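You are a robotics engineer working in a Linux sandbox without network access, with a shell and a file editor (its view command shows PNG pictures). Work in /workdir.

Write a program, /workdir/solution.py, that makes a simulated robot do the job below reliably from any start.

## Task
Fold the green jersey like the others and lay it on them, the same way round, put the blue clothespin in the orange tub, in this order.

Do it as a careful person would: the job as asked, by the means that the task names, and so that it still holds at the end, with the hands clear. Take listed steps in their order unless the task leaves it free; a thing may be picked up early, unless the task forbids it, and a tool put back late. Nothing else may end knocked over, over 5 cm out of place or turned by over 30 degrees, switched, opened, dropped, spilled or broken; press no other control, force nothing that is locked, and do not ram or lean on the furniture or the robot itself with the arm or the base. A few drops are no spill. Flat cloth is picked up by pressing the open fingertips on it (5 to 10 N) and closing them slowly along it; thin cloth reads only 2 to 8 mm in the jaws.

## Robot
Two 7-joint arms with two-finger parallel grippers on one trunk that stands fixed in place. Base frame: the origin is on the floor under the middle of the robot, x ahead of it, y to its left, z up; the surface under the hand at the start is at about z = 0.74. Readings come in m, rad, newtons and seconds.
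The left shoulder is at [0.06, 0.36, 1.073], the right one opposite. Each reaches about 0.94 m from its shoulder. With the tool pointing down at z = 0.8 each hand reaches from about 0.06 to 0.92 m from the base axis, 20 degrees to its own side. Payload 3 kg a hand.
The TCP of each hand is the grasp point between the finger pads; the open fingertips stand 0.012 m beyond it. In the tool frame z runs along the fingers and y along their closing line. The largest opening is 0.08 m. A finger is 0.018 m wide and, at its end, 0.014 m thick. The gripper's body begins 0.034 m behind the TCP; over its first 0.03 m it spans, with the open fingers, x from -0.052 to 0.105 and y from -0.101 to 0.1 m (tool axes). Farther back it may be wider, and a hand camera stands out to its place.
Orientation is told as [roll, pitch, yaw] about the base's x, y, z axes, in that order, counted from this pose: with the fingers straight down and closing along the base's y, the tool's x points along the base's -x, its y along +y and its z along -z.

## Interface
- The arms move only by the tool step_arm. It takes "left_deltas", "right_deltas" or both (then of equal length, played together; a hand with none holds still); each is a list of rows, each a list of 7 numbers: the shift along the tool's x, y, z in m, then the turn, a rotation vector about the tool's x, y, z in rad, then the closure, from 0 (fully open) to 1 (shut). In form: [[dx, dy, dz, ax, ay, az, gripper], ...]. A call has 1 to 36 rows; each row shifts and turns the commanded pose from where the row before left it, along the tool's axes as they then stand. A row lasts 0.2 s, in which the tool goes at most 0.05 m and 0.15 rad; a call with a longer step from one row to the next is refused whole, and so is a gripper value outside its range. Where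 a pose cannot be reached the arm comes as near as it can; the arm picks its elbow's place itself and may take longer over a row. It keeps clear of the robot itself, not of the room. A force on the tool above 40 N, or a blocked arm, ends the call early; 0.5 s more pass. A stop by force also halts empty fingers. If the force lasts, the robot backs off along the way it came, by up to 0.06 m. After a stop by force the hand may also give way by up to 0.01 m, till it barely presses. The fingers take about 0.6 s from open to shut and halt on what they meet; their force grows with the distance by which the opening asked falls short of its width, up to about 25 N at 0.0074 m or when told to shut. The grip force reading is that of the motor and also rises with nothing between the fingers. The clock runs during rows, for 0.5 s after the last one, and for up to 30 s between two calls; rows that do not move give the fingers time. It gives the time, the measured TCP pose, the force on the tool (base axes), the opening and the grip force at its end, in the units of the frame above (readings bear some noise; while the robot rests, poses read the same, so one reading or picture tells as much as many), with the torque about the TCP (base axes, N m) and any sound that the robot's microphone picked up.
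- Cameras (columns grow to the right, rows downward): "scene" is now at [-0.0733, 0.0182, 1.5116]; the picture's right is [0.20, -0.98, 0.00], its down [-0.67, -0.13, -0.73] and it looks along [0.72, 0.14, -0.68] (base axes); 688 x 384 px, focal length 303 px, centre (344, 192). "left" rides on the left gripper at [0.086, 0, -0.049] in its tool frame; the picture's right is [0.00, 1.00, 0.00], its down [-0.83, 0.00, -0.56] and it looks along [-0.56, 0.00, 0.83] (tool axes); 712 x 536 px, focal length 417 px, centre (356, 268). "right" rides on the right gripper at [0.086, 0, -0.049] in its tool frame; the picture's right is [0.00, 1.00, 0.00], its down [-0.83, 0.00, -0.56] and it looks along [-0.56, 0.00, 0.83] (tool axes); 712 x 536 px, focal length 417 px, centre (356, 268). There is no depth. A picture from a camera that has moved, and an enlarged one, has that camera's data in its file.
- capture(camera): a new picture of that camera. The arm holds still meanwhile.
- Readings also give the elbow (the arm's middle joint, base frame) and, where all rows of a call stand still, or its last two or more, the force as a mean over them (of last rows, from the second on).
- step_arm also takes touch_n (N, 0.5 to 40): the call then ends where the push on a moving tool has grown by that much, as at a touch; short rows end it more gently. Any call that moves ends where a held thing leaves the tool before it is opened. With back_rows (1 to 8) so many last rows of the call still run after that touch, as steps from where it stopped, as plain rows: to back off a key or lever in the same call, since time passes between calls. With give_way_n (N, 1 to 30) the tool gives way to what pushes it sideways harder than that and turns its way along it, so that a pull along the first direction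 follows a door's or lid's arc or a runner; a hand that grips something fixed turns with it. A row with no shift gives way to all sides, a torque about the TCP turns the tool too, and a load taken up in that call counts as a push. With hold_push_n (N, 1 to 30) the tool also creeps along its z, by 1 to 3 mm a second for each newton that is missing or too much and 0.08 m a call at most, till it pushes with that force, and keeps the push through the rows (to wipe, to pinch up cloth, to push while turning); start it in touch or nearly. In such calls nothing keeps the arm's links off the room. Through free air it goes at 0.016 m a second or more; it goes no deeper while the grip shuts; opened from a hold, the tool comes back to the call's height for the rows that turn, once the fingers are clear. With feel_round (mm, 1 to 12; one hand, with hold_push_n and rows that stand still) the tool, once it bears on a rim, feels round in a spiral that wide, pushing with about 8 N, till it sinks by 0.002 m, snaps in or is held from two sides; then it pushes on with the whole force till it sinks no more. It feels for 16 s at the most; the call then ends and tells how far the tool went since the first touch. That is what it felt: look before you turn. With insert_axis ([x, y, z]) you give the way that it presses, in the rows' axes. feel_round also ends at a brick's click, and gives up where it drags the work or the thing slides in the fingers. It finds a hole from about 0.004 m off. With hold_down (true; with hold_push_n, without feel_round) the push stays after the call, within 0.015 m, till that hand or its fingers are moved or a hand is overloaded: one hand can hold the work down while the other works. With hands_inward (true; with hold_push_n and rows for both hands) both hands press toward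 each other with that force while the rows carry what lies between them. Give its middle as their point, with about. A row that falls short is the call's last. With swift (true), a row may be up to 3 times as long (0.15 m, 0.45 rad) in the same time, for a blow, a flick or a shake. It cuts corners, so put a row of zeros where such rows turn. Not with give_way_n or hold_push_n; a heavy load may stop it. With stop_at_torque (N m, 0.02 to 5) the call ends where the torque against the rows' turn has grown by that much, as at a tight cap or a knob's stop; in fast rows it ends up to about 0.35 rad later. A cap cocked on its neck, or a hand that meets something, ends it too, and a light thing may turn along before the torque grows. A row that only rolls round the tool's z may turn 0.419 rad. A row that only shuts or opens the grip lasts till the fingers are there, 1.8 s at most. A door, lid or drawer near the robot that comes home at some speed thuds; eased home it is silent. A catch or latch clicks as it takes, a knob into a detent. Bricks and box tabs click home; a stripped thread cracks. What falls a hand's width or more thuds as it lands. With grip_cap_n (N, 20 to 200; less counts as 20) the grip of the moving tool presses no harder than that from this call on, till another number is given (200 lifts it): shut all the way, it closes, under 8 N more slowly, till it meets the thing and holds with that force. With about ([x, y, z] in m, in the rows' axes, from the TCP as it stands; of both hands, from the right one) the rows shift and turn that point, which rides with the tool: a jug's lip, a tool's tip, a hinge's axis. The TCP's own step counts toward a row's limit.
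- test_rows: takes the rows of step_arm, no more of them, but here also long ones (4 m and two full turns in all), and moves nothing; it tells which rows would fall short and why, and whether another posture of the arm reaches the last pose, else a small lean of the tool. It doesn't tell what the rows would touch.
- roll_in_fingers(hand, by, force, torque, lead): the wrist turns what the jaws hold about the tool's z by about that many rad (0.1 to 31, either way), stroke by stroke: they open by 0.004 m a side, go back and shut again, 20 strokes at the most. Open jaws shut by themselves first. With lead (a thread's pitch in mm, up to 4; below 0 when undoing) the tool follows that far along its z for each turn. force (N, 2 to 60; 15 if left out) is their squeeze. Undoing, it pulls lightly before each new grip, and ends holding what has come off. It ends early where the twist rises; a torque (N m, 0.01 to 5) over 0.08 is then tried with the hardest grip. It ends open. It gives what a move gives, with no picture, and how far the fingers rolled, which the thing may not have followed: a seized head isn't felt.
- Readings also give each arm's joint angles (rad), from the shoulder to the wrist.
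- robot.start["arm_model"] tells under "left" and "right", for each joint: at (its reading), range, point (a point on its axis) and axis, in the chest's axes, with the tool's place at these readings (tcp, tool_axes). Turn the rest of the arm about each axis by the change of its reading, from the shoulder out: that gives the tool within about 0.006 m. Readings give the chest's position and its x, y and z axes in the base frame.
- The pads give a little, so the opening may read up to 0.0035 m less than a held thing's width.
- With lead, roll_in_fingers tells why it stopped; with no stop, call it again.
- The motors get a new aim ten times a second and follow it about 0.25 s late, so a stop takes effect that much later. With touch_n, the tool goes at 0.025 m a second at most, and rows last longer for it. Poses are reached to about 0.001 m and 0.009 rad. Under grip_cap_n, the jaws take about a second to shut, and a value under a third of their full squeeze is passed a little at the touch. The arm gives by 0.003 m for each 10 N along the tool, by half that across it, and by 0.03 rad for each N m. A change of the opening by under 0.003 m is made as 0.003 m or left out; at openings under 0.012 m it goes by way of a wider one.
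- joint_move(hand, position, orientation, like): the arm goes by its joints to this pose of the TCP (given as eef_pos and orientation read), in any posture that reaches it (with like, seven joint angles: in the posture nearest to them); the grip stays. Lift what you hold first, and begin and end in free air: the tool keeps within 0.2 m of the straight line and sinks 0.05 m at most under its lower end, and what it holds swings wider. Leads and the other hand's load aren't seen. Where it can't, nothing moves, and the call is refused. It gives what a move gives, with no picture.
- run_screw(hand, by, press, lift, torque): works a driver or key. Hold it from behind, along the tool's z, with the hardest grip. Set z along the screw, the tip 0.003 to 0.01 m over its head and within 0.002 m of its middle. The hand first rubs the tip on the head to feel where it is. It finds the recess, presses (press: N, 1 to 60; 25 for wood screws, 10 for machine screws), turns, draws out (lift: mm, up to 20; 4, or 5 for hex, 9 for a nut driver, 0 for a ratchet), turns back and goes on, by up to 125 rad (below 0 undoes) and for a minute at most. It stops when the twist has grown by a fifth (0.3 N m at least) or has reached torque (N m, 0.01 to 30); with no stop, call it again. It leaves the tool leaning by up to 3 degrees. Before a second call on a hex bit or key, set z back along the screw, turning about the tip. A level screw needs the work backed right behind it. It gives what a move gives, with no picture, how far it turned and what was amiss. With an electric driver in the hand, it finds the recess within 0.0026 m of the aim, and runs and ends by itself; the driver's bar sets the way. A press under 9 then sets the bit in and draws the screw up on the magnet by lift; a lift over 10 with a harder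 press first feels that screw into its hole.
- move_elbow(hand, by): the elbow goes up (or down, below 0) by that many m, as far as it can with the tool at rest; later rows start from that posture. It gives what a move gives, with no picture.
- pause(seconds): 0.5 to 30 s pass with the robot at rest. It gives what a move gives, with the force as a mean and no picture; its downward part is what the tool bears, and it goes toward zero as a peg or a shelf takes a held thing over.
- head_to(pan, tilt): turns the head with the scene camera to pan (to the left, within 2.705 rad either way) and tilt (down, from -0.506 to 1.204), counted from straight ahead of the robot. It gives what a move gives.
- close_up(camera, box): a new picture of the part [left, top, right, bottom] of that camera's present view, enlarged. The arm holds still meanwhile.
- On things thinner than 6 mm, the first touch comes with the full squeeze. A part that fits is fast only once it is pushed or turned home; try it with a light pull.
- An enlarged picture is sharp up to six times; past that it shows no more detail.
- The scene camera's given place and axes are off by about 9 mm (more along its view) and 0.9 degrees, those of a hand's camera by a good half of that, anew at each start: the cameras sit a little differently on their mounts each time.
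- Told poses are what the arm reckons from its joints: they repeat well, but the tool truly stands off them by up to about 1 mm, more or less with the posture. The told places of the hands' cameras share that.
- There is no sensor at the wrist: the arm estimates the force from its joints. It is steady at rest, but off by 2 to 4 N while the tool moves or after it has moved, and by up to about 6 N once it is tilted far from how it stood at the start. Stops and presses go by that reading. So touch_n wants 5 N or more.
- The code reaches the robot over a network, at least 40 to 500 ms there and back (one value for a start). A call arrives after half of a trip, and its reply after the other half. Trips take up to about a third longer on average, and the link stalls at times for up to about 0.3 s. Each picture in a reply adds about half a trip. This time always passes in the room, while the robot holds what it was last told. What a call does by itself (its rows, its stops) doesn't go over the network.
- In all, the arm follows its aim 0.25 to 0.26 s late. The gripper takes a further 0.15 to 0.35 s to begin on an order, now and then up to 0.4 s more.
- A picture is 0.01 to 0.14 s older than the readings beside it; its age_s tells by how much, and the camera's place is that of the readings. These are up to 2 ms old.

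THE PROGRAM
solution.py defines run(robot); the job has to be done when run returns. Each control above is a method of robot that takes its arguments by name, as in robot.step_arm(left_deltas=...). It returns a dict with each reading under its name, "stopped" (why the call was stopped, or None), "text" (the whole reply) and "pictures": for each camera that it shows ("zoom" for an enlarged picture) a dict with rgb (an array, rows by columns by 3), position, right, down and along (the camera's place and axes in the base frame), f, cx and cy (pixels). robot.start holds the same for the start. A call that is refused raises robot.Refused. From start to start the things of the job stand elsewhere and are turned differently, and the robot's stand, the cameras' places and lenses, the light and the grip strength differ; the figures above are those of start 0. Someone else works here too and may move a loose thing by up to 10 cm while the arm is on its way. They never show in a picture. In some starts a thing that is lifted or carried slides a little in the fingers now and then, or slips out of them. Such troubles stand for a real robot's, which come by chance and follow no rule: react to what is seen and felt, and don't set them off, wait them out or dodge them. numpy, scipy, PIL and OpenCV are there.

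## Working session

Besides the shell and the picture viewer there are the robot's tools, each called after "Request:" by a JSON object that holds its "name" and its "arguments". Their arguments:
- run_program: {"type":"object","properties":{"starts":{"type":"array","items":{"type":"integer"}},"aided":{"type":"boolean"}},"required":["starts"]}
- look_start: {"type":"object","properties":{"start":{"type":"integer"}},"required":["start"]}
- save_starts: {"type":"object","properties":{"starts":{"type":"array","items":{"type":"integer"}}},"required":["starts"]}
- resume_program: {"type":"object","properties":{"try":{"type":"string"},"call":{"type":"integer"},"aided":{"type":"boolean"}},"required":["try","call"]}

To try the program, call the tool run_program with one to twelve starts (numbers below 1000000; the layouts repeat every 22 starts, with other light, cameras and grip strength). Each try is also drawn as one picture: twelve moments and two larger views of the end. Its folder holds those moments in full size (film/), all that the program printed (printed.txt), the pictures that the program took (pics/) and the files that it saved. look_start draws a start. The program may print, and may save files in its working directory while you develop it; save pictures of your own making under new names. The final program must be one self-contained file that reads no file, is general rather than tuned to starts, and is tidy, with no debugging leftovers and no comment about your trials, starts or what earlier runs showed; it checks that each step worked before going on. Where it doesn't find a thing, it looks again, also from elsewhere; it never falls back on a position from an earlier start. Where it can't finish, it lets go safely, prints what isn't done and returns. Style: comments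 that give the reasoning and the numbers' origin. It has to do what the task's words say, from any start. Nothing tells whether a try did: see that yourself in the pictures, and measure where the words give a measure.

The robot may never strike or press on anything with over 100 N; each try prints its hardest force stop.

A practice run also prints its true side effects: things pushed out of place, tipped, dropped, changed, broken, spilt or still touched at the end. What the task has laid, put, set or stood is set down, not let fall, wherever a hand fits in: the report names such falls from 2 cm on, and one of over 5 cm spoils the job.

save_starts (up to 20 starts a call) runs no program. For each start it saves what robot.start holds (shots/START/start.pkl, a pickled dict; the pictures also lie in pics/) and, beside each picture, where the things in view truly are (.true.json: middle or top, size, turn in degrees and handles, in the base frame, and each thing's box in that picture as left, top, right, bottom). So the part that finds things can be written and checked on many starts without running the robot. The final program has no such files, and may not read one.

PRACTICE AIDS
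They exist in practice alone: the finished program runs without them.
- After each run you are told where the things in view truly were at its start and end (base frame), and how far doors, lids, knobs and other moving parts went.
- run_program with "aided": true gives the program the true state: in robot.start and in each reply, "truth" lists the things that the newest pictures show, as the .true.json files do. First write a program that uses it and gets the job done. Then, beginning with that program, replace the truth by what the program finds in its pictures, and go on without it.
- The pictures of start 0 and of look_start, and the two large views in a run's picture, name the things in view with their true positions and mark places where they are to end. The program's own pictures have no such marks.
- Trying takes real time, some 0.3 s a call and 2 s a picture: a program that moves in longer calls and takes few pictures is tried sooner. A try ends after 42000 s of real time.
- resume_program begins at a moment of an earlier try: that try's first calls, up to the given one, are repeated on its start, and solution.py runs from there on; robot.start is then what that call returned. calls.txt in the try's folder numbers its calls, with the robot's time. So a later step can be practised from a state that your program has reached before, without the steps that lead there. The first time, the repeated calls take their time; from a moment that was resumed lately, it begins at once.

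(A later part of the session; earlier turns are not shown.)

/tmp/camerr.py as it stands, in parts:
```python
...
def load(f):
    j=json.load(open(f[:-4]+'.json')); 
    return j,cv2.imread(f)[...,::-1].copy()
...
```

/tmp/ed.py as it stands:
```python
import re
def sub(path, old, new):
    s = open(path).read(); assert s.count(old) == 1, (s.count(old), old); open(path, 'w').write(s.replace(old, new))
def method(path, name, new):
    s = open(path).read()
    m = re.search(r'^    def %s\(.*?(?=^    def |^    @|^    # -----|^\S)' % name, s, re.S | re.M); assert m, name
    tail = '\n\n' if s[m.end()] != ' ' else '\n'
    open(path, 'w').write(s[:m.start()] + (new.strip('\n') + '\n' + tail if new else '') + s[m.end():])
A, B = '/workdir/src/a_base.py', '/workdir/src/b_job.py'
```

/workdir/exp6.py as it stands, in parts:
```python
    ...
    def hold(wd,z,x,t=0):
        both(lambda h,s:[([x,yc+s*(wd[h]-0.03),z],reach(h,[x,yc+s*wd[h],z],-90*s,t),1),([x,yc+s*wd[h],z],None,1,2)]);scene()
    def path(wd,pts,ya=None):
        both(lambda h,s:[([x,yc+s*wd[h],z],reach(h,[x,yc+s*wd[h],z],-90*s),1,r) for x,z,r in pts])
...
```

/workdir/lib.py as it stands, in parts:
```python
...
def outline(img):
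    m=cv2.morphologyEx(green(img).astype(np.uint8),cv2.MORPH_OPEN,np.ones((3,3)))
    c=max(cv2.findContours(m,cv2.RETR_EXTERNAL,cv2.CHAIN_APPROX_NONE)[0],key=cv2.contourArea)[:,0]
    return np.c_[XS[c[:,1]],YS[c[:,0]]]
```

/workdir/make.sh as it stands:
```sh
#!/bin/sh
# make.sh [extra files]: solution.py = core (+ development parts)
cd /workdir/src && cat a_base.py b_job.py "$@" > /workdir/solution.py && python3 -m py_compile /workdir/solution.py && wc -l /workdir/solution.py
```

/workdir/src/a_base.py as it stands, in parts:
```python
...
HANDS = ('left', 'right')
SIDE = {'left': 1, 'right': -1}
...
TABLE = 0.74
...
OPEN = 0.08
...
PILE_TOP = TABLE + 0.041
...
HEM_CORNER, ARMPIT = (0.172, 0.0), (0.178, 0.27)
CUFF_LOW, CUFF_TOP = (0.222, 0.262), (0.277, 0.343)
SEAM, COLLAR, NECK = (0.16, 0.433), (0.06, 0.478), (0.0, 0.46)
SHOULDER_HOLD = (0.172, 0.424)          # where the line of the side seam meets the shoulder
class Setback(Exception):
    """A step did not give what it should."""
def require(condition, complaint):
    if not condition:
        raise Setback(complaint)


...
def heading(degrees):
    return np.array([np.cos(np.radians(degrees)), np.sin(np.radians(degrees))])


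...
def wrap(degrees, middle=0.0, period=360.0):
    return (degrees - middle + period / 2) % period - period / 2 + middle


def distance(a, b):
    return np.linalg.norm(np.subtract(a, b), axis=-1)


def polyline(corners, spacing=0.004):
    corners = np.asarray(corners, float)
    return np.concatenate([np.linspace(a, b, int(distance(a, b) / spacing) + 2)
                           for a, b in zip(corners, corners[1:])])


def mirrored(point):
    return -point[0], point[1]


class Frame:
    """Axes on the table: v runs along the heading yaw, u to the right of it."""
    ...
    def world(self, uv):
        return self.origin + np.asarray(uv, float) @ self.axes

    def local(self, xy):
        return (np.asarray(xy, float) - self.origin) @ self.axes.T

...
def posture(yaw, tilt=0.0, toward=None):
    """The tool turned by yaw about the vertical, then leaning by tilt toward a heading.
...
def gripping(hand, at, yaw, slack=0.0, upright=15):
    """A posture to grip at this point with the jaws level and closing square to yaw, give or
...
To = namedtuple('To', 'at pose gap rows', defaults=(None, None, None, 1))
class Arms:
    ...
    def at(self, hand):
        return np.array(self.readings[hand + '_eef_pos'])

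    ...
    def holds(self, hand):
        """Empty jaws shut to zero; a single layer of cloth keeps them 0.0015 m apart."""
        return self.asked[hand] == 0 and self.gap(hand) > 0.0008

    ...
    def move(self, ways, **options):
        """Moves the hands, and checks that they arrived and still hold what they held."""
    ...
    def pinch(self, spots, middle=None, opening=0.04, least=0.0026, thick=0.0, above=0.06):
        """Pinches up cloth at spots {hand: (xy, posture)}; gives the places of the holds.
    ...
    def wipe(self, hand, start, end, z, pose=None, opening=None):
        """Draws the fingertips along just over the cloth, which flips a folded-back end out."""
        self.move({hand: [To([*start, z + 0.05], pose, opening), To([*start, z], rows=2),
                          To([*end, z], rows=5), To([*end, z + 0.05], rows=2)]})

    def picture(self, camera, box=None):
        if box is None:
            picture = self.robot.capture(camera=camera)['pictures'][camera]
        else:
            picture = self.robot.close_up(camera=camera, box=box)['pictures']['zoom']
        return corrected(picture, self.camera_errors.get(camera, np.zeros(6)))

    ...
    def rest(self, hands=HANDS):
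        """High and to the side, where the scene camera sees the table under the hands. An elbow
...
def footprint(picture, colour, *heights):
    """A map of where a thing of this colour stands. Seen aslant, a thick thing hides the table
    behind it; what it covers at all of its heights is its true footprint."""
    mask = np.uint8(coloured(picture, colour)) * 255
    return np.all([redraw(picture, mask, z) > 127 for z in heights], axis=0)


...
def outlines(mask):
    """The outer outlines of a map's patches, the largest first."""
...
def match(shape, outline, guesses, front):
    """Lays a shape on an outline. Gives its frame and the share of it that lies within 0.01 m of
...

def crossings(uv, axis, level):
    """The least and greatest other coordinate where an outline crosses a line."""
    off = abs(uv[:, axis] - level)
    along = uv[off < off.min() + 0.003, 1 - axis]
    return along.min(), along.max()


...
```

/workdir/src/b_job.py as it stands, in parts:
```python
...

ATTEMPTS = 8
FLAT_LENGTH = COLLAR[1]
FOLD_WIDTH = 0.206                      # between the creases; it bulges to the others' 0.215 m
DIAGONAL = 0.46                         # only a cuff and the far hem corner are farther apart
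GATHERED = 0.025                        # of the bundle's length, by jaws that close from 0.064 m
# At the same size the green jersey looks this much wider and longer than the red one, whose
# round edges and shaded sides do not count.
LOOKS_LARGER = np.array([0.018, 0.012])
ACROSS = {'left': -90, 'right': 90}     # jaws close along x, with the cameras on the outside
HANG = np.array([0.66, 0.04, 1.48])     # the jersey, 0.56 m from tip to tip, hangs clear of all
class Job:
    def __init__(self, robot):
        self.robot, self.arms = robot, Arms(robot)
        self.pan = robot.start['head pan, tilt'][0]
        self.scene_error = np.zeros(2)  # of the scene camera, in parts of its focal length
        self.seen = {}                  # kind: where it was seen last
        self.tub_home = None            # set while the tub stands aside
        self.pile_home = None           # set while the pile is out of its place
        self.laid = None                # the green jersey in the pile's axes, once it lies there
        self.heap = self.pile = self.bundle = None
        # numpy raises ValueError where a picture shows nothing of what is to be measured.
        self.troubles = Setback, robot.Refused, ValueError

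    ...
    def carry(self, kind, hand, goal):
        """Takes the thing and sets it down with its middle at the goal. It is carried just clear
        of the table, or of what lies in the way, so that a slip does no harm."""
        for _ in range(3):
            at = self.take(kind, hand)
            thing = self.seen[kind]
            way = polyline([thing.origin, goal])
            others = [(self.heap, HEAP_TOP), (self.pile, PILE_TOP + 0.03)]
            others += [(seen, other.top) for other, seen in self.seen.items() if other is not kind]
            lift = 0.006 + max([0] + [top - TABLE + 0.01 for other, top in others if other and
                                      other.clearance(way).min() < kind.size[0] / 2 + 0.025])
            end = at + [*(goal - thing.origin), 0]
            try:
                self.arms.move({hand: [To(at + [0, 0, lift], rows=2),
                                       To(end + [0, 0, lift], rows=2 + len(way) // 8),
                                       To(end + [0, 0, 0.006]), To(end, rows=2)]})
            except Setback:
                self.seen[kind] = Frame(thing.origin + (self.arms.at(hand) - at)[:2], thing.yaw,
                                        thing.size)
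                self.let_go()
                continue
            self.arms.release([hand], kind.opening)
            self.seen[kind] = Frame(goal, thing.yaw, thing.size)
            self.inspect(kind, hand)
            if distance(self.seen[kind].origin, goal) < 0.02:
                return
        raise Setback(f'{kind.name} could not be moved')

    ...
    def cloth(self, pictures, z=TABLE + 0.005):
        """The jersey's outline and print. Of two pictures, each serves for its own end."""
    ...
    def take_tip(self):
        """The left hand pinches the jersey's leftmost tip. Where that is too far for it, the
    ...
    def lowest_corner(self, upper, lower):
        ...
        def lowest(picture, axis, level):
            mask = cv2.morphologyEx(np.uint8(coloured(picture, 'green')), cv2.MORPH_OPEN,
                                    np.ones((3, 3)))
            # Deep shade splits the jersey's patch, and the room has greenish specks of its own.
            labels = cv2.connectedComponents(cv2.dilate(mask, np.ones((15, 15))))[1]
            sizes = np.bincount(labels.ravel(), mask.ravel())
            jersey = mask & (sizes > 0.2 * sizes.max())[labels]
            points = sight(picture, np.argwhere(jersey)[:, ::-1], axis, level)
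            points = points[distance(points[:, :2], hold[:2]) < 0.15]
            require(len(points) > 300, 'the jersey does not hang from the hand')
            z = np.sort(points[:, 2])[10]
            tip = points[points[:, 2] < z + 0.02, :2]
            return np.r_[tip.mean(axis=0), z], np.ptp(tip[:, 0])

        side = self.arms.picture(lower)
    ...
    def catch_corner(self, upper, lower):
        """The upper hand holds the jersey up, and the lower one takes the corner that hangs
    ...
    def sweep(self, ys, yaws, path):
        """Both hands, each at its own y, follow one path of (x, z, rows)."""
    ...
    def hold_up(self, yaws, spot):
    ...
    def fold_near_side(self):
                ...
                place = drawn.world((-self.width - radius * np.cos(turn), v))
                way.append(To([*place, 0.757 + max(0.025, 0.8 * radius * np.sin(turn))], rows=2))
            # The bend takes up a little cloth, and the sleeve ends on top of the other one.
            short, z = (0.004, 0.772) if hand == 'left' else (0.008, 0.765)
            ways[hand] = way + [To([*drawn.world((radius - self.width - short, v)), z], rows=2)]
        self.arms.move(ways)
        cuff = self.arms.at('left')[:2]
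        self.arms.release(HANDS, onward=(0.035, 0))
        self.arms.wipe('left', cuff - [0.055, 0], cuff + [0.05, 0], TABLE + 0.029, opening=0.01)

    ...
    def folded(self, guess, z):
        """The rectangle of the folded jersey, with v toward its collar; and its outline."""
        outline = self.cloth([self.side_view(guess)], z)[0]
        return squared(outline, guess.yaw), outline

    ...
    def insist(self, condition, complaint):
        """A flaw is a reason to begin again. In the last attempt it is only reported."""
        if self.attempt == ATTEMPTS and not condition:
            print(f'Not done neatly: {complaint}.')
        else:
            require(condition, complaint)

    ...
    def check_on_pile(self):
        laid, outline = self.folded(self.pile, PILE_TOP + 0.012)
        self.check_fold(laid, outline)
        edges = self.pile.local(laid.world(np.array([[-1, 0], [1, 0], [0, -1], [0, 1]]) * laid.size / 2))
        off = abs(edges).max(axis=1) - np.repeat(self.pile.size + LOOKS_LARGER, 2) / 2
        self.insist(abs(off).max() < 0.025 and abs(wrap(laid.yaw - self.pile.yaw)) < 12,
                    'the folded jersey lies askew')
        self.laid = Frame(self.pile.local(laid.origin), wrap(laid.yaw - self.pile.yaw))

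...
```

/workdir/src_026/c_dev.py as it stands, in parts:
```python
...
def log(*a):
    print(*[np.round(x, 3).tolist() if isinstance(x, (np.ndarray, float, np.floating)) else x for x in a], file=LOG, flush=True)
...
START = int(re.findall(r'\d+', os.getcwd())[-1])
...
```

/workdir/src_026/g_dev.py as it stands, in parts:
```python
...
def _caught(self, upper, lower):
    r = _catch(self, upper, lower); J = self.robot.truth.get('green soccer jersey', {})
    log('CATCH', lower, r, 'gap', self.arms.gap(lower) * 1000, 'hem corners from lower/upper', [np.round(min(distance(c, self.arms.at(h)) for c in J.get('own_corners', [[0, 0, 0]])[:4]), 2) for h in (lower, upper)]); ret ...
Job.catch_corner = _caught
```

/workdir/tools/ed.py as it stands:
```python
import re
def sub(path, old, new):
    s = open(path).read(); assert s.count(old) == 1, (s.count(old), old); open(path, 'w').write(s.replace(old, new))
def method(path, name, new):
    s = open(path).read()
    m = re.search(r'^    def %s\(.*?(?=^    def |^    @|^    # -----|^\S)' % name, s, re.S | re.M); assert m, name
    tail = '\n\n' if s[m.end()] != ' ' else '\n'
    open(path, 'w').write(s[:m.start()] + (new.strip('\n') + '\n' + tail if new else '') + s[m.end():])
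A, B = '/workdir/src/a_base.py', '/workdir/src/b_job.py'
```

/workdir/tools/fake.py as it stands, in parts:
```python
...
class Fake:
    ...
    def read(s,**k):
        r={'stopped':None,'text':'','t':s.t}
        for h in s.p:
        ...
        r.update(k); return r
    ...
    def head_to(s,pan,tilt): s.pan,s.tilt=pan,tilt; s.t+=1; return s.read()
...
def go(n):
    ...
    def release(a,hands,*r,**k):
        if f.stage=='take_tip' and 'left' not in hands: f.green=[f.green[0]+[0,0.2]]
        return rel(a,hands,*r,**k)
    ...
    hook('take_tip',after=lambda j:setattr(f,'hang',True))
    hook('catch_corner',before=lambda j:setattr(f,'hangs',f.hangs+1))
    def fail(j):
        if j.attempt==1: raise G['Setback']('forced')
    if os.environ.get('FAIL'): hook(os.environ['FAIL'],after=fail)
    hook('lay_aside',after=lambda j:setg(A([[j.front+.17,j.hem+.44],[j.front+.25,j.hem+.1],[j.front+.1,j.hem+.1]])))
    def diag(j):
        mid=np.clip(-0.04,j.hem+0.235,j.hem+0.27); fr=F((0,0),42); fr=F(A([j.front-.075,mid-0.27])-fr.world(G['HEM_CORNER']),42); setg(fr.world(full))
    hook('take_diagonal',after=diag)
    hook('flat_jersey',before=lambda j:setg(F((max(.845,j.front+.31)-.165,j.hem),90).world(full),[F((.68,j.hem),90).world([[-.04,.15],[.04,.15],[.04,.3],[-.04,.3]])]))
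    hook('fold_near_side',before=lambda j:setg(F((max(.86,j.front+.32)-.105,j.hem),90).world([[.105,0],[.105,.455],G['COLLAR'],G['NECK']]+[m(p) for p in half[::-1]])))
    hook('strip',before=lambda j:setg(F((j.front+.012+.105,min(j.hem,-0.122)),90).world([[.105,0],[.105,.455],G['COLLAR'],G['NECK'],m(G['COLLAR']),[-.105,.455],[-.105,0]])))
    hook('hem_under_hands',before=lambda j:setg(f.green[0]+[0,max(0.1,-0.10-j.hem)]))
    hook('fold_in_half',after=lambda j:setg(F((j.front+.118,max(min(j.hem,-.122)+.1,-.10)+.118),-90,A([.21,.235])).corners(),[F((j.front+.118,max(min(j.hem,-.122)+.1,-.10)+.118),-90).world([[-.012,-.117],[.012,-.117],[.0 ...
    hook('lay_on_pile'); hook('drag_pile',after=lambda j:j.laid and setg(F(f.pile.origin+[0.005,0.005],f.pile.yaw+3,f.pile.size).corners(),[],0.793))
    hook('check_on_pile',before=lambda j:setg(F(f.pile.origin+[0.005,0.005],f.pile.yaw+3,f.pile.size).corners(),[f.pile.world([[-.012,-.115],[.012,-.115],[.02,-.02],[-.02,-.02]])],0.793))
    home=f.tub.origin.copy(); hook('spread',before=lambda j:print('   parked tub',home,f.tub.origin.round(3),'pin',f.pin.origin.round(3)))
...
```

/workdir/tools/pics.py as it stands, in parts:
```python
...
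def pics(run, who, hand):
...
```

```bash
cd /workdir; cat > /tmp/par.py <<'EOF'
import sys,glob,re; sys.path.insert(0,'/workdir'); sys.path.insert(0,'/workdir/tools')
exec(open('/workdir/src/a_base.py').read()); import lib; from pics import pics
def shoulder(outline, front):
    guesses = []
    for yaw in (20, 45, 70):
        turn = Frame((0, 0), yaw)
        cuff = outline[np.argmax(outline @ turn.world((0.9, 0.44)))]
        guesses.append(Frame(cuff - turn.world(CUFF_TOP), yaw))
    shape = polyline([CUFF_LOW, CUFF_TOP, SEAM, COLLAR, NECK, mirrored(COLLAR)])
    return match(shape, outline, guesses, front)
for d in sorted(glob.glob('/workdir/runs/02[236]_*')):
    r=d.split('/')[-1]; L=open(d+'/log.txt').read().split('\n'); front=0.56 if int(r[9:])%22 in (14,20) else 0.51
    for i,f in pics(r,'/spread capture','left'):
        o=outlines(footprint(lib.load(f),'green',TABLE+0.005))
        if not o: continue
        a=shoulder(o[0],front); b=shoulder(o[0]*[1,-1],front)
        nxt=next((l for l in L[i:] if l.startswith(('SETBACK','FLAWS the second'))),'')[:50]
        if a[1]<0.93 or b[1]>0.7: print(r[-3:],i,'share %.2f yaw %.0f'%(a[1],a[0].yaw),'mirror %.2f yaw %.0f'%(b[1],b[0].yaw),np.round(b[0].world(HEM_CORNER),2),nxt)
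EOF
python3 /tmp/par.py
```

```text
330 84 share 1.00 yaw 41 mirror 0.72 yaw -3 [ 0.29 -0.22] FLAWS the second side fold is crooked [-0.006, -0.
335 158 share 0.00 yaw 20 mirror 0.00 yaw 22 [-0.   -0.12] SETBACK the shoulder was not found
337 77 share 1.00 yaw 42 mirror 0.72 yaw -3 [ 0.29 -0.07] FLAWS the second side fold is crooked [-0.005, 0.0
341 77 share 1.00 yaw 43 mirror 0.71 yaw -5 [ 0.28 -0.11] FLAWS the second side fold is crooked [0.011, -0.0
342 77 share 1.00 yaw 42 mirror 0.72 yaw -5 [ 0.28 -0.05] FLAWS the second side fold is crooked [0.014, 0.00
344 78 share 0.90 yaw 46 mirror 0.70 yaw -7 [ 0.32 -0.07] FLAWS the second side fold is crooked [0.001, 0.00
347 77 share 1.00 yaw 43 mirror 0.72 yaw -5 [ 0.28 -0.15] FLAWS the second side fold is crooked [0.004, -0.0
348 92 share 1.00 yaw 46 mirror 0.72 yaw -1 [ 0.28 -0.04] FLAWS the second side fold is crooked [-0.0, 0.0, 
350 85 share 1.00 yaw 45 mirror 0.73 yaw -6 [ 0.35 -0.01] SETBACK the shoulder is out of reach
350 124 share 0.00 yaw 20 mirror 0.00 yaw 51 [ 0.1  -0.06] SETBACK the shoulder was not found
354 78 share 0.91 yaw 46 mirror 0.69 yaw -9 [ 0.27 -0.07] SETBACK forced
357 161 share 0.24 yaw 43 mirror 0.26 yaw 46 [ 0.21 -0.12] SETBACK the jersey is not where it should be
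357 212 share 0.38 yaw 18 mirror 0.33 yaw 44 [ 0.21 -0.09] SETBACK the jersey is not where it should be
357 285 share 0.20 yaw 45 mirror 0.42 yaw 42 [ 0.2  -0.12] SETBACK the jersey is not where it should be
360 75 share 0.91 yaw 45 mirror 0.84 yaw -18 [ 0.24 -0.  ] SETBACK forced
360 130 share 0.00 yaw 20 mirror 0.00 yaw -15 [-0.11 -0.1 ] SETBACK the jersey is not where it should be
360 184 share 0.00 yaw 20 mirror 0.00 yaw 5 [-0.09 -0.09] SETBACK the shoulder was not found
360 241 share 0.00 yaw 20 mirror 0.00 yaw 21 [-0.03 -0.07] SETBACK the shoulder was not found
362 78 share 1.00 yaw 45 mirror 0.73 yaw -15 [ 0.26 -0.01] FLAWS the second side fold is crooked [0.014, 0.0,
362 196 share 0.00 yaw 20 mirror 0.00 yaw 33 [ 0.06 -0.14] SETBACK the shoulder was not found
362 245 share 0.76 yaw -3 mirror 1.00 yaw 44 [ 0.45 -0.26] SETBACK the shoulder was not found
362 296 share 0.00 yaw 20 mirror 0.00 yaw 43 [ 0.07 -0.08] SETBACK the shoulder was not found
366 78 share 0.98 yaw 44 mirror 0.89 yaw -18 [ 0.29 -0.03] FLAWS the second side fold is crooked [0.008, 0.0,
366 366 share 0.00 yaw 87 mirror 0.00 yaw 40 [ 0.07 -0.04] SETBACK the shoulder was not found
368 90 share 1.00 yaw 46 mirror 0.70 yaw -12 [ 0.27 -0.06] FLAWS the second side fold is crooked [0.012, 0.0,
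370 78 share 0.90 yaw 42 mirror 0.71 yaw -11 [ 0.26 -0.03] FLAWS the second side fold is crooked [0.008, -0.0
370 253 share 0.00 yaw 20 mirror 0.00 yaw 82 [0.23 0.15] SETBACK the shoulder was not found
370 319 share 0.00 yaw 20 mirror 0.00 yaw 99 [0.22 0.26] SETBACK the shoulder was not found
370 370 share 0.00 yaw 20 mirror 0.00 yaw 81 [0.23 0.14] SETBACK the shoulder was not found
371 78 share 1.00 yaw 42 mirror 0.76 yaw -2 [ 0.3  -0.09] FLAWS the second side fold is crooked [0.0, -0.008
372 82 share 1.00 yaw 45 mirror 0.74 yaw -14 [0.3 0. ] FLAWS the second side fold is crooked [-0.01, 0.00
374 83 share 1.00 yaw 44 mirror 0.77 yaw -11 [ 0.27 -0.19] FLAWS the second side fold is crooked [0.006, 0.0,
376 75 share 0.98 yaw 43 mirror 0.74 yaw -6 [ 0.28 -0.06] FLAWS the second side fold is crooked [0.004, -0.0
378 90 share 1.00 yaw 42 mirror 0.75 yaw -7 [ 0.27 -0.08] FLAWS the second side fold is crooked [0.004, -0.0
381 104 share 1.00 yaw 44 mirror 0.74 yaw -9 [ 0.28 -0.07] FLAWS the second side fold is crooked [0.01, 0.0, 
383 79 share 1.00 yaw 44 mirror 0.75 yaw -10 [ 0.28 -0.06] FLAWS the second side fold is crooked [0.006, 0.0,
385 78 share 1.00 yaw 41 mirror 0.76 yaw -7 [ 0.27 -0.1 ] FLAWS the second side fold is crooked [0.005, 0.00
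387 135 share 0.96 yaw 43 mirror 0.76 yaw 107 [ 0.75 -0.16] FLAWS the second side fold is crooked [0.01, 0.0, 
388 95 share 0.00 yaw 20 mirror 0.00 yaw 50 [ 0.14 -0.07] SETBACK the shoulder was not found
388 149 share 0.61 yaw 7 mirror 0.98 yaw 52 [ 0.54 -0.29] SETBACK the shoulder was not found
388 207 share 0.90 yaw 50 mirror 0.76 yaw -11 [ 0.32 -0.05] FLAWS the second side fold is crooked [0.0, -0.002
389 78 share 0.98 yaw 43 mirror 0.76 yaw -7 [ 0.28 -0.04] FLAWS the second side fold is crooked [0.004, -0.0
394 87 share 1.00 yaw 47 mirror 0.80 yaw -6 [ 0.33 -0.01] FLAWS the second side fold is crooked [0.012, 0.00
395 91 share 1.00 yaw 42 mirror 0.74 yaw -9 [ 0.27 -0.07] FLAWS the second side fold is crooked [-0.016, -0.
395 188 share 0.55 yaw 69 mirror 0.69 yaw 32 [ 0.29 -0.3 ] SETBACK the shoulder was not found
395 246 share 0.80 yaw 91 mirror 0.65 yaw 64 [ 0.47 -0.39] SETBACK the jersey did not come to lie flat
```

```bash
cd /workdir; cat > /tmp/e2.py <<'EOF'
exec(open('/workdir/tools/ed.py').read())
method(B, 'take_diagonal', '''
    def take_diagonal(self, trusted):
        """Gets a cuff into the left hand and the far hem corner into the right one; gives the
        length between them.

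        They are each other's lowest corner. After a setback the first hold may be any point of a
        jersey that is still folded, so the hands then take turns till each has caught it anew.
        """
        self.robot.head_to(pan=0.0, tilt=0.6)
        upper, lower = HANDS if self.arms.holds('left') else HANDS[::-1]
        for _ in range(7):
            length = self.catch_corner(upper, lower)
            if trusted and lower == 'right' and length > DIAGONAL:
                return length
            ys = {hand: SIDE[hand] * max(length / 2 - 0.03, 0.1) for hand in HANDS}
            self.arms.move(self.sweep(ys, ACROSS, [(0.64, 1.33, 8)]))
            self.arms.release([upper], 0.045, above=0.03)
            self.arms.rest([upper])
            upper, lower, trusted = lower, upper, lower == 'left'
        raise Setback('the jersey did not come undone')
''')
method(B, 'spread', '''
    def lay_diagonal(self, length):
        """Held by a cuff and the far hem corner, the jersey hangs doubled along that diagonal.
        Laid toward the robot it shows its collar and the other sleeve; gives that outline."""
        middle, near = np.clip(-0.04, self.hem + 0.235, self.hem + 0.27), self.front - 0.05
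        ys = {hand: middle + SIDE[hand] * (length - 0.025) / 2 for hand in HANDS}
        slack = {hand: ys[hand] - 0.03 * SIDE[hand] for hand in HANDS}
        self.arms.move(self.sweep(slack, ACROSS, [(0.72, 1.14, 1)]))
        # The diagonal sags by 0.07 m. It stays above the table's top, and the left hand puts its
        # end well onto the table: cloth that hangs over the edge would draw the rest after it.
        self.arms.move(self.sweep(ys, ACROSS, [(0.72, 1.14, 2), (near + 0.36, 1.07, 4),
                                               (near + 0.16, 0.87, 7), (near, LAY_Z, 5)]))
        end = [self.front + 0.12, ys['left'] - 0.04]
        self.arms.move({'left': [To([self.front + 0.02, ys['left'] - 0.01, LAY_Z], rows=2),
                                 To([*end, 0.785], rows=3), To(gap=0.03), To([*end, 0.86], rows=2),
                                 To([0.69, middle + 0.24, 1.05], posture(-90), OPEN)]})
        with suppress(Setback):
            return self.cloth([self.arms.picture('left')])[0]
        return None

    def show_shoulder(self):
        """From any heap to the jersey laid along its diagonal; gives its frame and outline."""
        self.take_tip()
        for again in range(3):
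            outline = self.lay_diagonal(self.take_diagonal(self.attempt == 1 and not again))
            if outline is None:
                continue
            jersey = by_sleeve(outline, self.front)
            if jersey and distance(jersey.world(HEM_CORNER), self.arms.at('right')[:2]) < 0.15:
                return jersey, outline
            require(not by_sleeve(outline * [1, -1], self.front),
                    'cuff and hem corner are in the wrong hands')
        raise Setback('the shoulder was not found')

    def spread(self):
        """Lays the jersey flat, held up by a shoulder and the hem corner below it."""
        jersey, outline = self.show_shoulder()
        for aim in jersey.world(np.linspace(SHOULDER_HOLD, COLLAR, 9)[:-2]):   # as far out as it can
            spot = outline[np.argmin(distance(outline, aim))] - 0.018 * heading(jersey.yaw)
            pose = gripping('left', [*spot, TABLE + 0.011], jersey.yaw, 90)
            if pose is not None:
                break
        require(pose is not None, 'the shoulder is out of reach')
        pose[0] = wrap(pose[0], -130, 180)      # with the camera away from the other hand
        self.arms.pinch({'left': (spot, pose)}, jersey.origin)
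        # The hand turns along with the jersey, so that the cloth is not twisted in its hold.
        self.hold_up({'left': np.clip(pose[0] + 90 - jersey.yaw, -125, -90), 'right': 90}, spot)
''')
sub(A, '''def crossings(uv''', '''def by_sleeve(outline, front):
    """The frame of a jersey that lies aslant, from its collar and its right sleeve; else None."""
    guesses = []
    for yaw in (20, 45, 70):
        turn = Frame((0, 0), yaw)
        cuff = outline[np.argmax(outline @ turn.world((0.9, 0.44)))]
        guesses.append(Frame(cuff - turn.world(CUFF_TOP), yaw))
    shape = polyline([CUFF_LOW, CUFF_TOP, SEAM, COLLAR, NECK, mirrored(COLLAR)])
    jersey, share = match(shape, outline, guesses, front)
    return jersey if share > 0.75 and 25 < jersey.yaw < 65 else None


def crossings(uv''')
sub(B, '''            return np.r_[tip.mean(axis=0), z], np.ptp(tip[:, 0])
''', '''            x, y = tip.mean(axis=0)
            # An edge that hangs level is taken at the end that is nearer to the lower hand.
            y += SIDE[lower] * max(0, np.max(SIDE[lower] * (tip[:, 1] - y)) - 0.025)
            return np.array([x, y, z]), np.ptp(tip[:, 0])
''')
sub(B, '''                                       To(end + [0, 0, 0.006]), To(end, rows=2)]})
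''', '''                                       To(end + [0, 0, min(lift, 0.018)])]})
                self.arms.move({hand: [To(end, rows=4)]}, touch_n=8)
''')
sub(B, '''                self.pile_home = None
                break
''', '''                self.pile_home = None
                self.arms.rest(['right'])
                break
''')
sub(B, "TABLE + 0.029, opening=0.01)", "TABLE + 0.033, opening=0.01)")
sub(B, "        self.arms.wipe('left', cuff", "        # The fingertips just brush the six layers there, which are 0.022 m thick.\n        self.arms.wipe('left', cuff")
sub(B, '''        edges = self.pile.local(laid.world(np.array([[-1, 0], [1, 0], [0, -1], [0, 1]]) * laid.size / 2))
        off = abs(edges).max(axis=1) - np.repeat(self.pile.size + LOOKS_LARGER, 2) / 2
        self.insist(abs(off).max() < 0.025 and''', '''        sides = np.array([[-1, 0], [1, 0], [0, -1], [0, 1]]) * laid.size / 2
        edges = self.pile.local(laid.world(sides)) - LOOKS_SHIFTED
        off = abs(edges).max(axis=1) - np.repeat(self.pile.size + LOOKS_LARGER, 2) / 2
        self.insist(abs(off).max() < 0.023 and''')
sub(B, '''# round edges and shaded sides do not count.
LOOKS_LARGER = np.array([0.018, 0.012])
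''', '''# round edges and shaded sides do not count; and lying square on it, it looks shifted.
LOOKS_LARGER, LOOKS_SHIFTED = np.array([0.018, 0.012]), np.array([-0.004, 0.007])
''')
sub(B, "ATTEMPTS = 8\n", "ATTEMPTS = 6\nLAY_Z = 0.835\n")
sub(B, "DIAGONAL = 0.46                         # only a cuff and the far hem corner are farther apart", "DIAGONAL = 0.46                         # a jersey that hangs shorter than this is tangled")
EOF
python3 /tmp/e2.py; ./make.sh; python3 tools/fake.py 0 14 20 13 | grep -v parked | cut -c1-200 | head -20; FAIL=strip python3 tools/fake.py 2 14 | grep -v parked | cut -c1-200 | head; grep -n "spread\|take_diag\|catch_corner" tools/fake.py | cut -c1-220
```

```text
1588 /workdir/solution.py
== 0 t 323 hem -0.098 front 0.509 ends [-0.59  0.69] pile [ 0.794 -0.264] 21 tub off 0.005 pin [-0.011 -0.002]
== 14 t 317 hem -0.240 front 0.558 ends [-0.84  0.43] pile [ 0.791 -0.615] -12 tub off 0.000 pin [-0.011  0.002]
== 20 t 341 hem -0.327 front 0.558 ends [-0.94  0.33] pile [ 0.794 -0.706] -19 tub off 0.001 pin [-0.011 -0.003]
== 13 t 372 hem -0.340 front 0.509 ends [-1.09  0.18] pile [ 0.848 -0.757] -37 tub off 0.005 pin [-0.011  0.002]
Attempt 1 at the fold: forced.
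== 2 t 438 hem -0.240 front 0.509 ends [-0.79  0.49] pile [ 0.777 -0.422] -26 tub off 0.000 pin [-0.011 -0.002]
Attempt 1 at the fold: forced.
== 14 t 447 hem -0.240 front 0.558 ends [-0.84  0.43] pile [ 0.791 -0.615] -12 tub off 0.000 pin [-0.011  0.002]
127:    for name in('survey','clear_table','spread','return_tub','pin_into_tub','fold_far_side','fold_in_half'): hook(name)
129:    hook('catch_corner',before=lambda j:setattr(f,'hangs',f.hangs+1))
136:    hook('take_diagonal',after=diag)
144:    home=f.tub.origin.copy(); hook('spread',before=lambda j:print('   parked tub',home,f.tub.origin.round(3),'pin',f.pin.origin.round(3)))
```

```bash
cd /workdir; cat > src/i_force.py <<'EOF'

FORCE = {14: 'lay_diagonal', 20: 'lay_diagonal', 1: 'lay_diagonal', 3: 'strip', 13: 'strip', 17: 'strip', 5: 'check_fold', 10: 'check_fold', 16: 'lay_on_pile', 18: 'lay_on_pile', 8: 'fold_far_side', 12: 'take_shoulders'}.get(START % 22)
class Enough(BaseException): pass
DONE = []; T0 = time.time()
if FORCE:
    _forced = getattr(Job, FORCE)
    def _force(self, *a):
        r = _forced(self, *a)
        if not DONE or (FORCE == 'lay_diagonal' and len(DONE) < 2):
            DONE.append(self.attempt)
            if FORCE == 'lay_diagonal': log('SETBACK forced lay', r is not None and by_sleeve(r, self.front)); return None
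            if FORCE == 'lay_on_pile': self.folded(self.pile, PILE_TOP + 0.012)
            raise Setback('forced')
        return r
    setattr(Job, FORCE, _force)
_move = Arms.move; LAYS = [0]
def _moved(self, *a, **k):
    if time.time() - T0 > 185 * 60: log('SETBACK time is up'); raise Enough()
    r = _move(self, *a, **k)
    if traceback.extract_stack()[-2].name == 'lay_diagonal':
        LAYS[0] += 1
        cv2.imwrite(f'lay{LAYS[0]:02d}.png', np.ascontiguousarray(self.picture('scene', [194, 92, 494, 332])['rgb'][..., ::-1]))
    return r
_moved.__name__ = 'move'; _moved.__code__ = _moved.__code__.replace(co_name='move')
Arms.move = _moved
_run2 = run
def run(robot):
    with suppress(Enough): _run2(robot)
EOF
sed -i 's/np.round(min(distance(c, self.arms.at(h)) for c in J.get(.own_corners., \[\[0, 0, 0\]\])\[:4\]), 2) for h in (lower, upper)\]/(lambda d: ("hem" if np.argmin(d) < 2 else "cuff", round(float(min(d)), 2)))([distance(c, self.arms.at(h)) for c in J.get("own_corners", [[0, 0, 0]])[:4]]) for h in (lower, upper)]/; s/hem corners from lower\/upper/lower, upper/' src/g_dev.py; tail -3 src/g_dev.py; ./make.sh c_dev.py g_dev.py i_force.py; sed -n 1,25p tools/fake.py | cut -c1-160
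```

```text
    r = _catch(self, upper, lower); J = self.robot.truth.get('green soccer jersey', {})
    log('CATCH', lower, r, 'gap', self.arms.gap(lower) * 1000, 'lower, upper', [(lambda d: ("hem" if np.argmin(d) < 2 else "cuff", round(float(min(d)), 2)))([distance(c, self.arms.at(h)) for c in J.get("own_corners", [[0, 0, 0]])[:4]]) for h in (lower, upper)]); return r
Job.catch_corner = _caught
1710 /workdir/solution.py
"""Stand-in robot: perfect kinematics, flat pictures; the jersey's shape is set per stage. usage: fake.py layout..."""
import sys,glob,json,pickle,os,traceback; sys.path.insert(0,'/workdir')
import lib, numpy as np, cv2
from scipy.spatial.transform import Rotation as Rot
src=open('/workdir/src/a_base.py').read()+open('/workdir/src/b_job.py').read()+''.join(open('/workdir/src/'+f).read() for f in os.environ.get('X','').split())
A=np.array
def layout(n,G):
    T={}
    for f in glob.glob(f'/workdir/shots/{n}/pics/*.true.json')+glob.glob(f'/workdir/shots/{n}/*.true.json'):
        t=json.load(open(f)); t=t if isinstance(t,list) else t.get('things',t)
        for x in t: T[x['name']]=x
    st=pickle.load(open(f'/workdir/shots/{n}/start.pkl','rb'))
    known={3:(.754,-.469,16),8:(.75,-.65,19),10:(.785,-.642,28),11:(.84,-.36,-16),12:(.80,-.632,-2),13:(.843,-.747,-30),14:(.788,-.604,-8),20:(.793,-.696,-14)}
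    P=[v for k,v in T.items() if 'folded red' in k]
    if P: pile=(*P[0]['centre'][:2],P[0]['yaw']+90)
    elif n in known: pile=known[n]
    else:
        p=G['find_pile'](st['pictures']['scene']); 
        if p is None:
            o=G['outlines'](G['footprint'](st['pictures']['scene'],'red',0.775))[0]; r=G['rectangle'](o); pile=(*r.origin,G['wrap'](r.yaw,0,90))
        else: pile=(*p.origin,p.yaw)
    return st,T,pile
class Fake:
    class Refused(Exception): pass
    def __init__(s,n,G):
```

```bash
mkdir -p /tmp/r_start14; cd /tmp/r_start14; X="c_dev.py g_dev.py i_force.py" python3 /workdir/tools/fake.py 14 2>&1 | grep -v parked | cut -c1-200 | tail -5; grep "SETBACK\|CATCH\|Error" log.txt | cut -c1-150 | head -12; ls | head -30 | tr '\n' ' '
```

```text
Not done: fold the jersey and lay it on the pile (the jersey did not come out neat).
Not done: put the pile back (there is nothing under the hand).
Not done: put the tub back (the jersey lies there).
Not done: the jersey, and the clothespin, which comes after it.
== 14 t 566 hem -0.240 front 0.558 ends [-0.84  0.43] pile [ 0.788 -0.607] -8 tub off 0.298 pin [-0.139 -0.089]
CATCH right 0.53 gap 6.0 lower, upper [('hem', 1.16), ('hem', 1.62)]
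SETBACK forced lay F(0.369,-0.150 42.5)
SETBACK the jersey does not hang from the hand
CATCH right 0.53 gap 6.0 lower, upper [('hem', 1.16), ('hem', 1.62)]
CATCH left 0.529 gap 6.0 lower, upper [('hem', 1.16), ('hem', 1.62)]
CATCH right 0.53 gap 6.0 lower, upper [('hem', 1.16), ('hem', 1.62)]
SETBACK forced lay F(0.369,-0.150 42.5)
SETBACK the jersey does not hang from the hand
CATCH right 0.53 gap 6.0 lower, upper [('hem', 1.16), ('hem', 1.62)]
CATCH left 0.529 gap 6.0 lower, upper [('hem', 1.16), ('hem', 1.62)]
CATCH right 0.53 gap 6.0 lower, upper [('hem', 1.16), ('hem', 1.62)]
SETBACK there is nothing under the hand
lay01.png lay02.png lay03.png lay04.png lay05.png lay06.png lay07.png lay08.png lay09.png log.txt top01_take_tip.png top02_lay_diagonal.png top03_take_tip.png top04_take_tip.png top05_lay_diagonal.png top06_take_tip.png top07_take_tip.png top08_lay_diagonal.png top09_flat_jersey.png top10_flat_jersey.png top11_fold_near_side.png top12_strip.png top13_folded.png 
```

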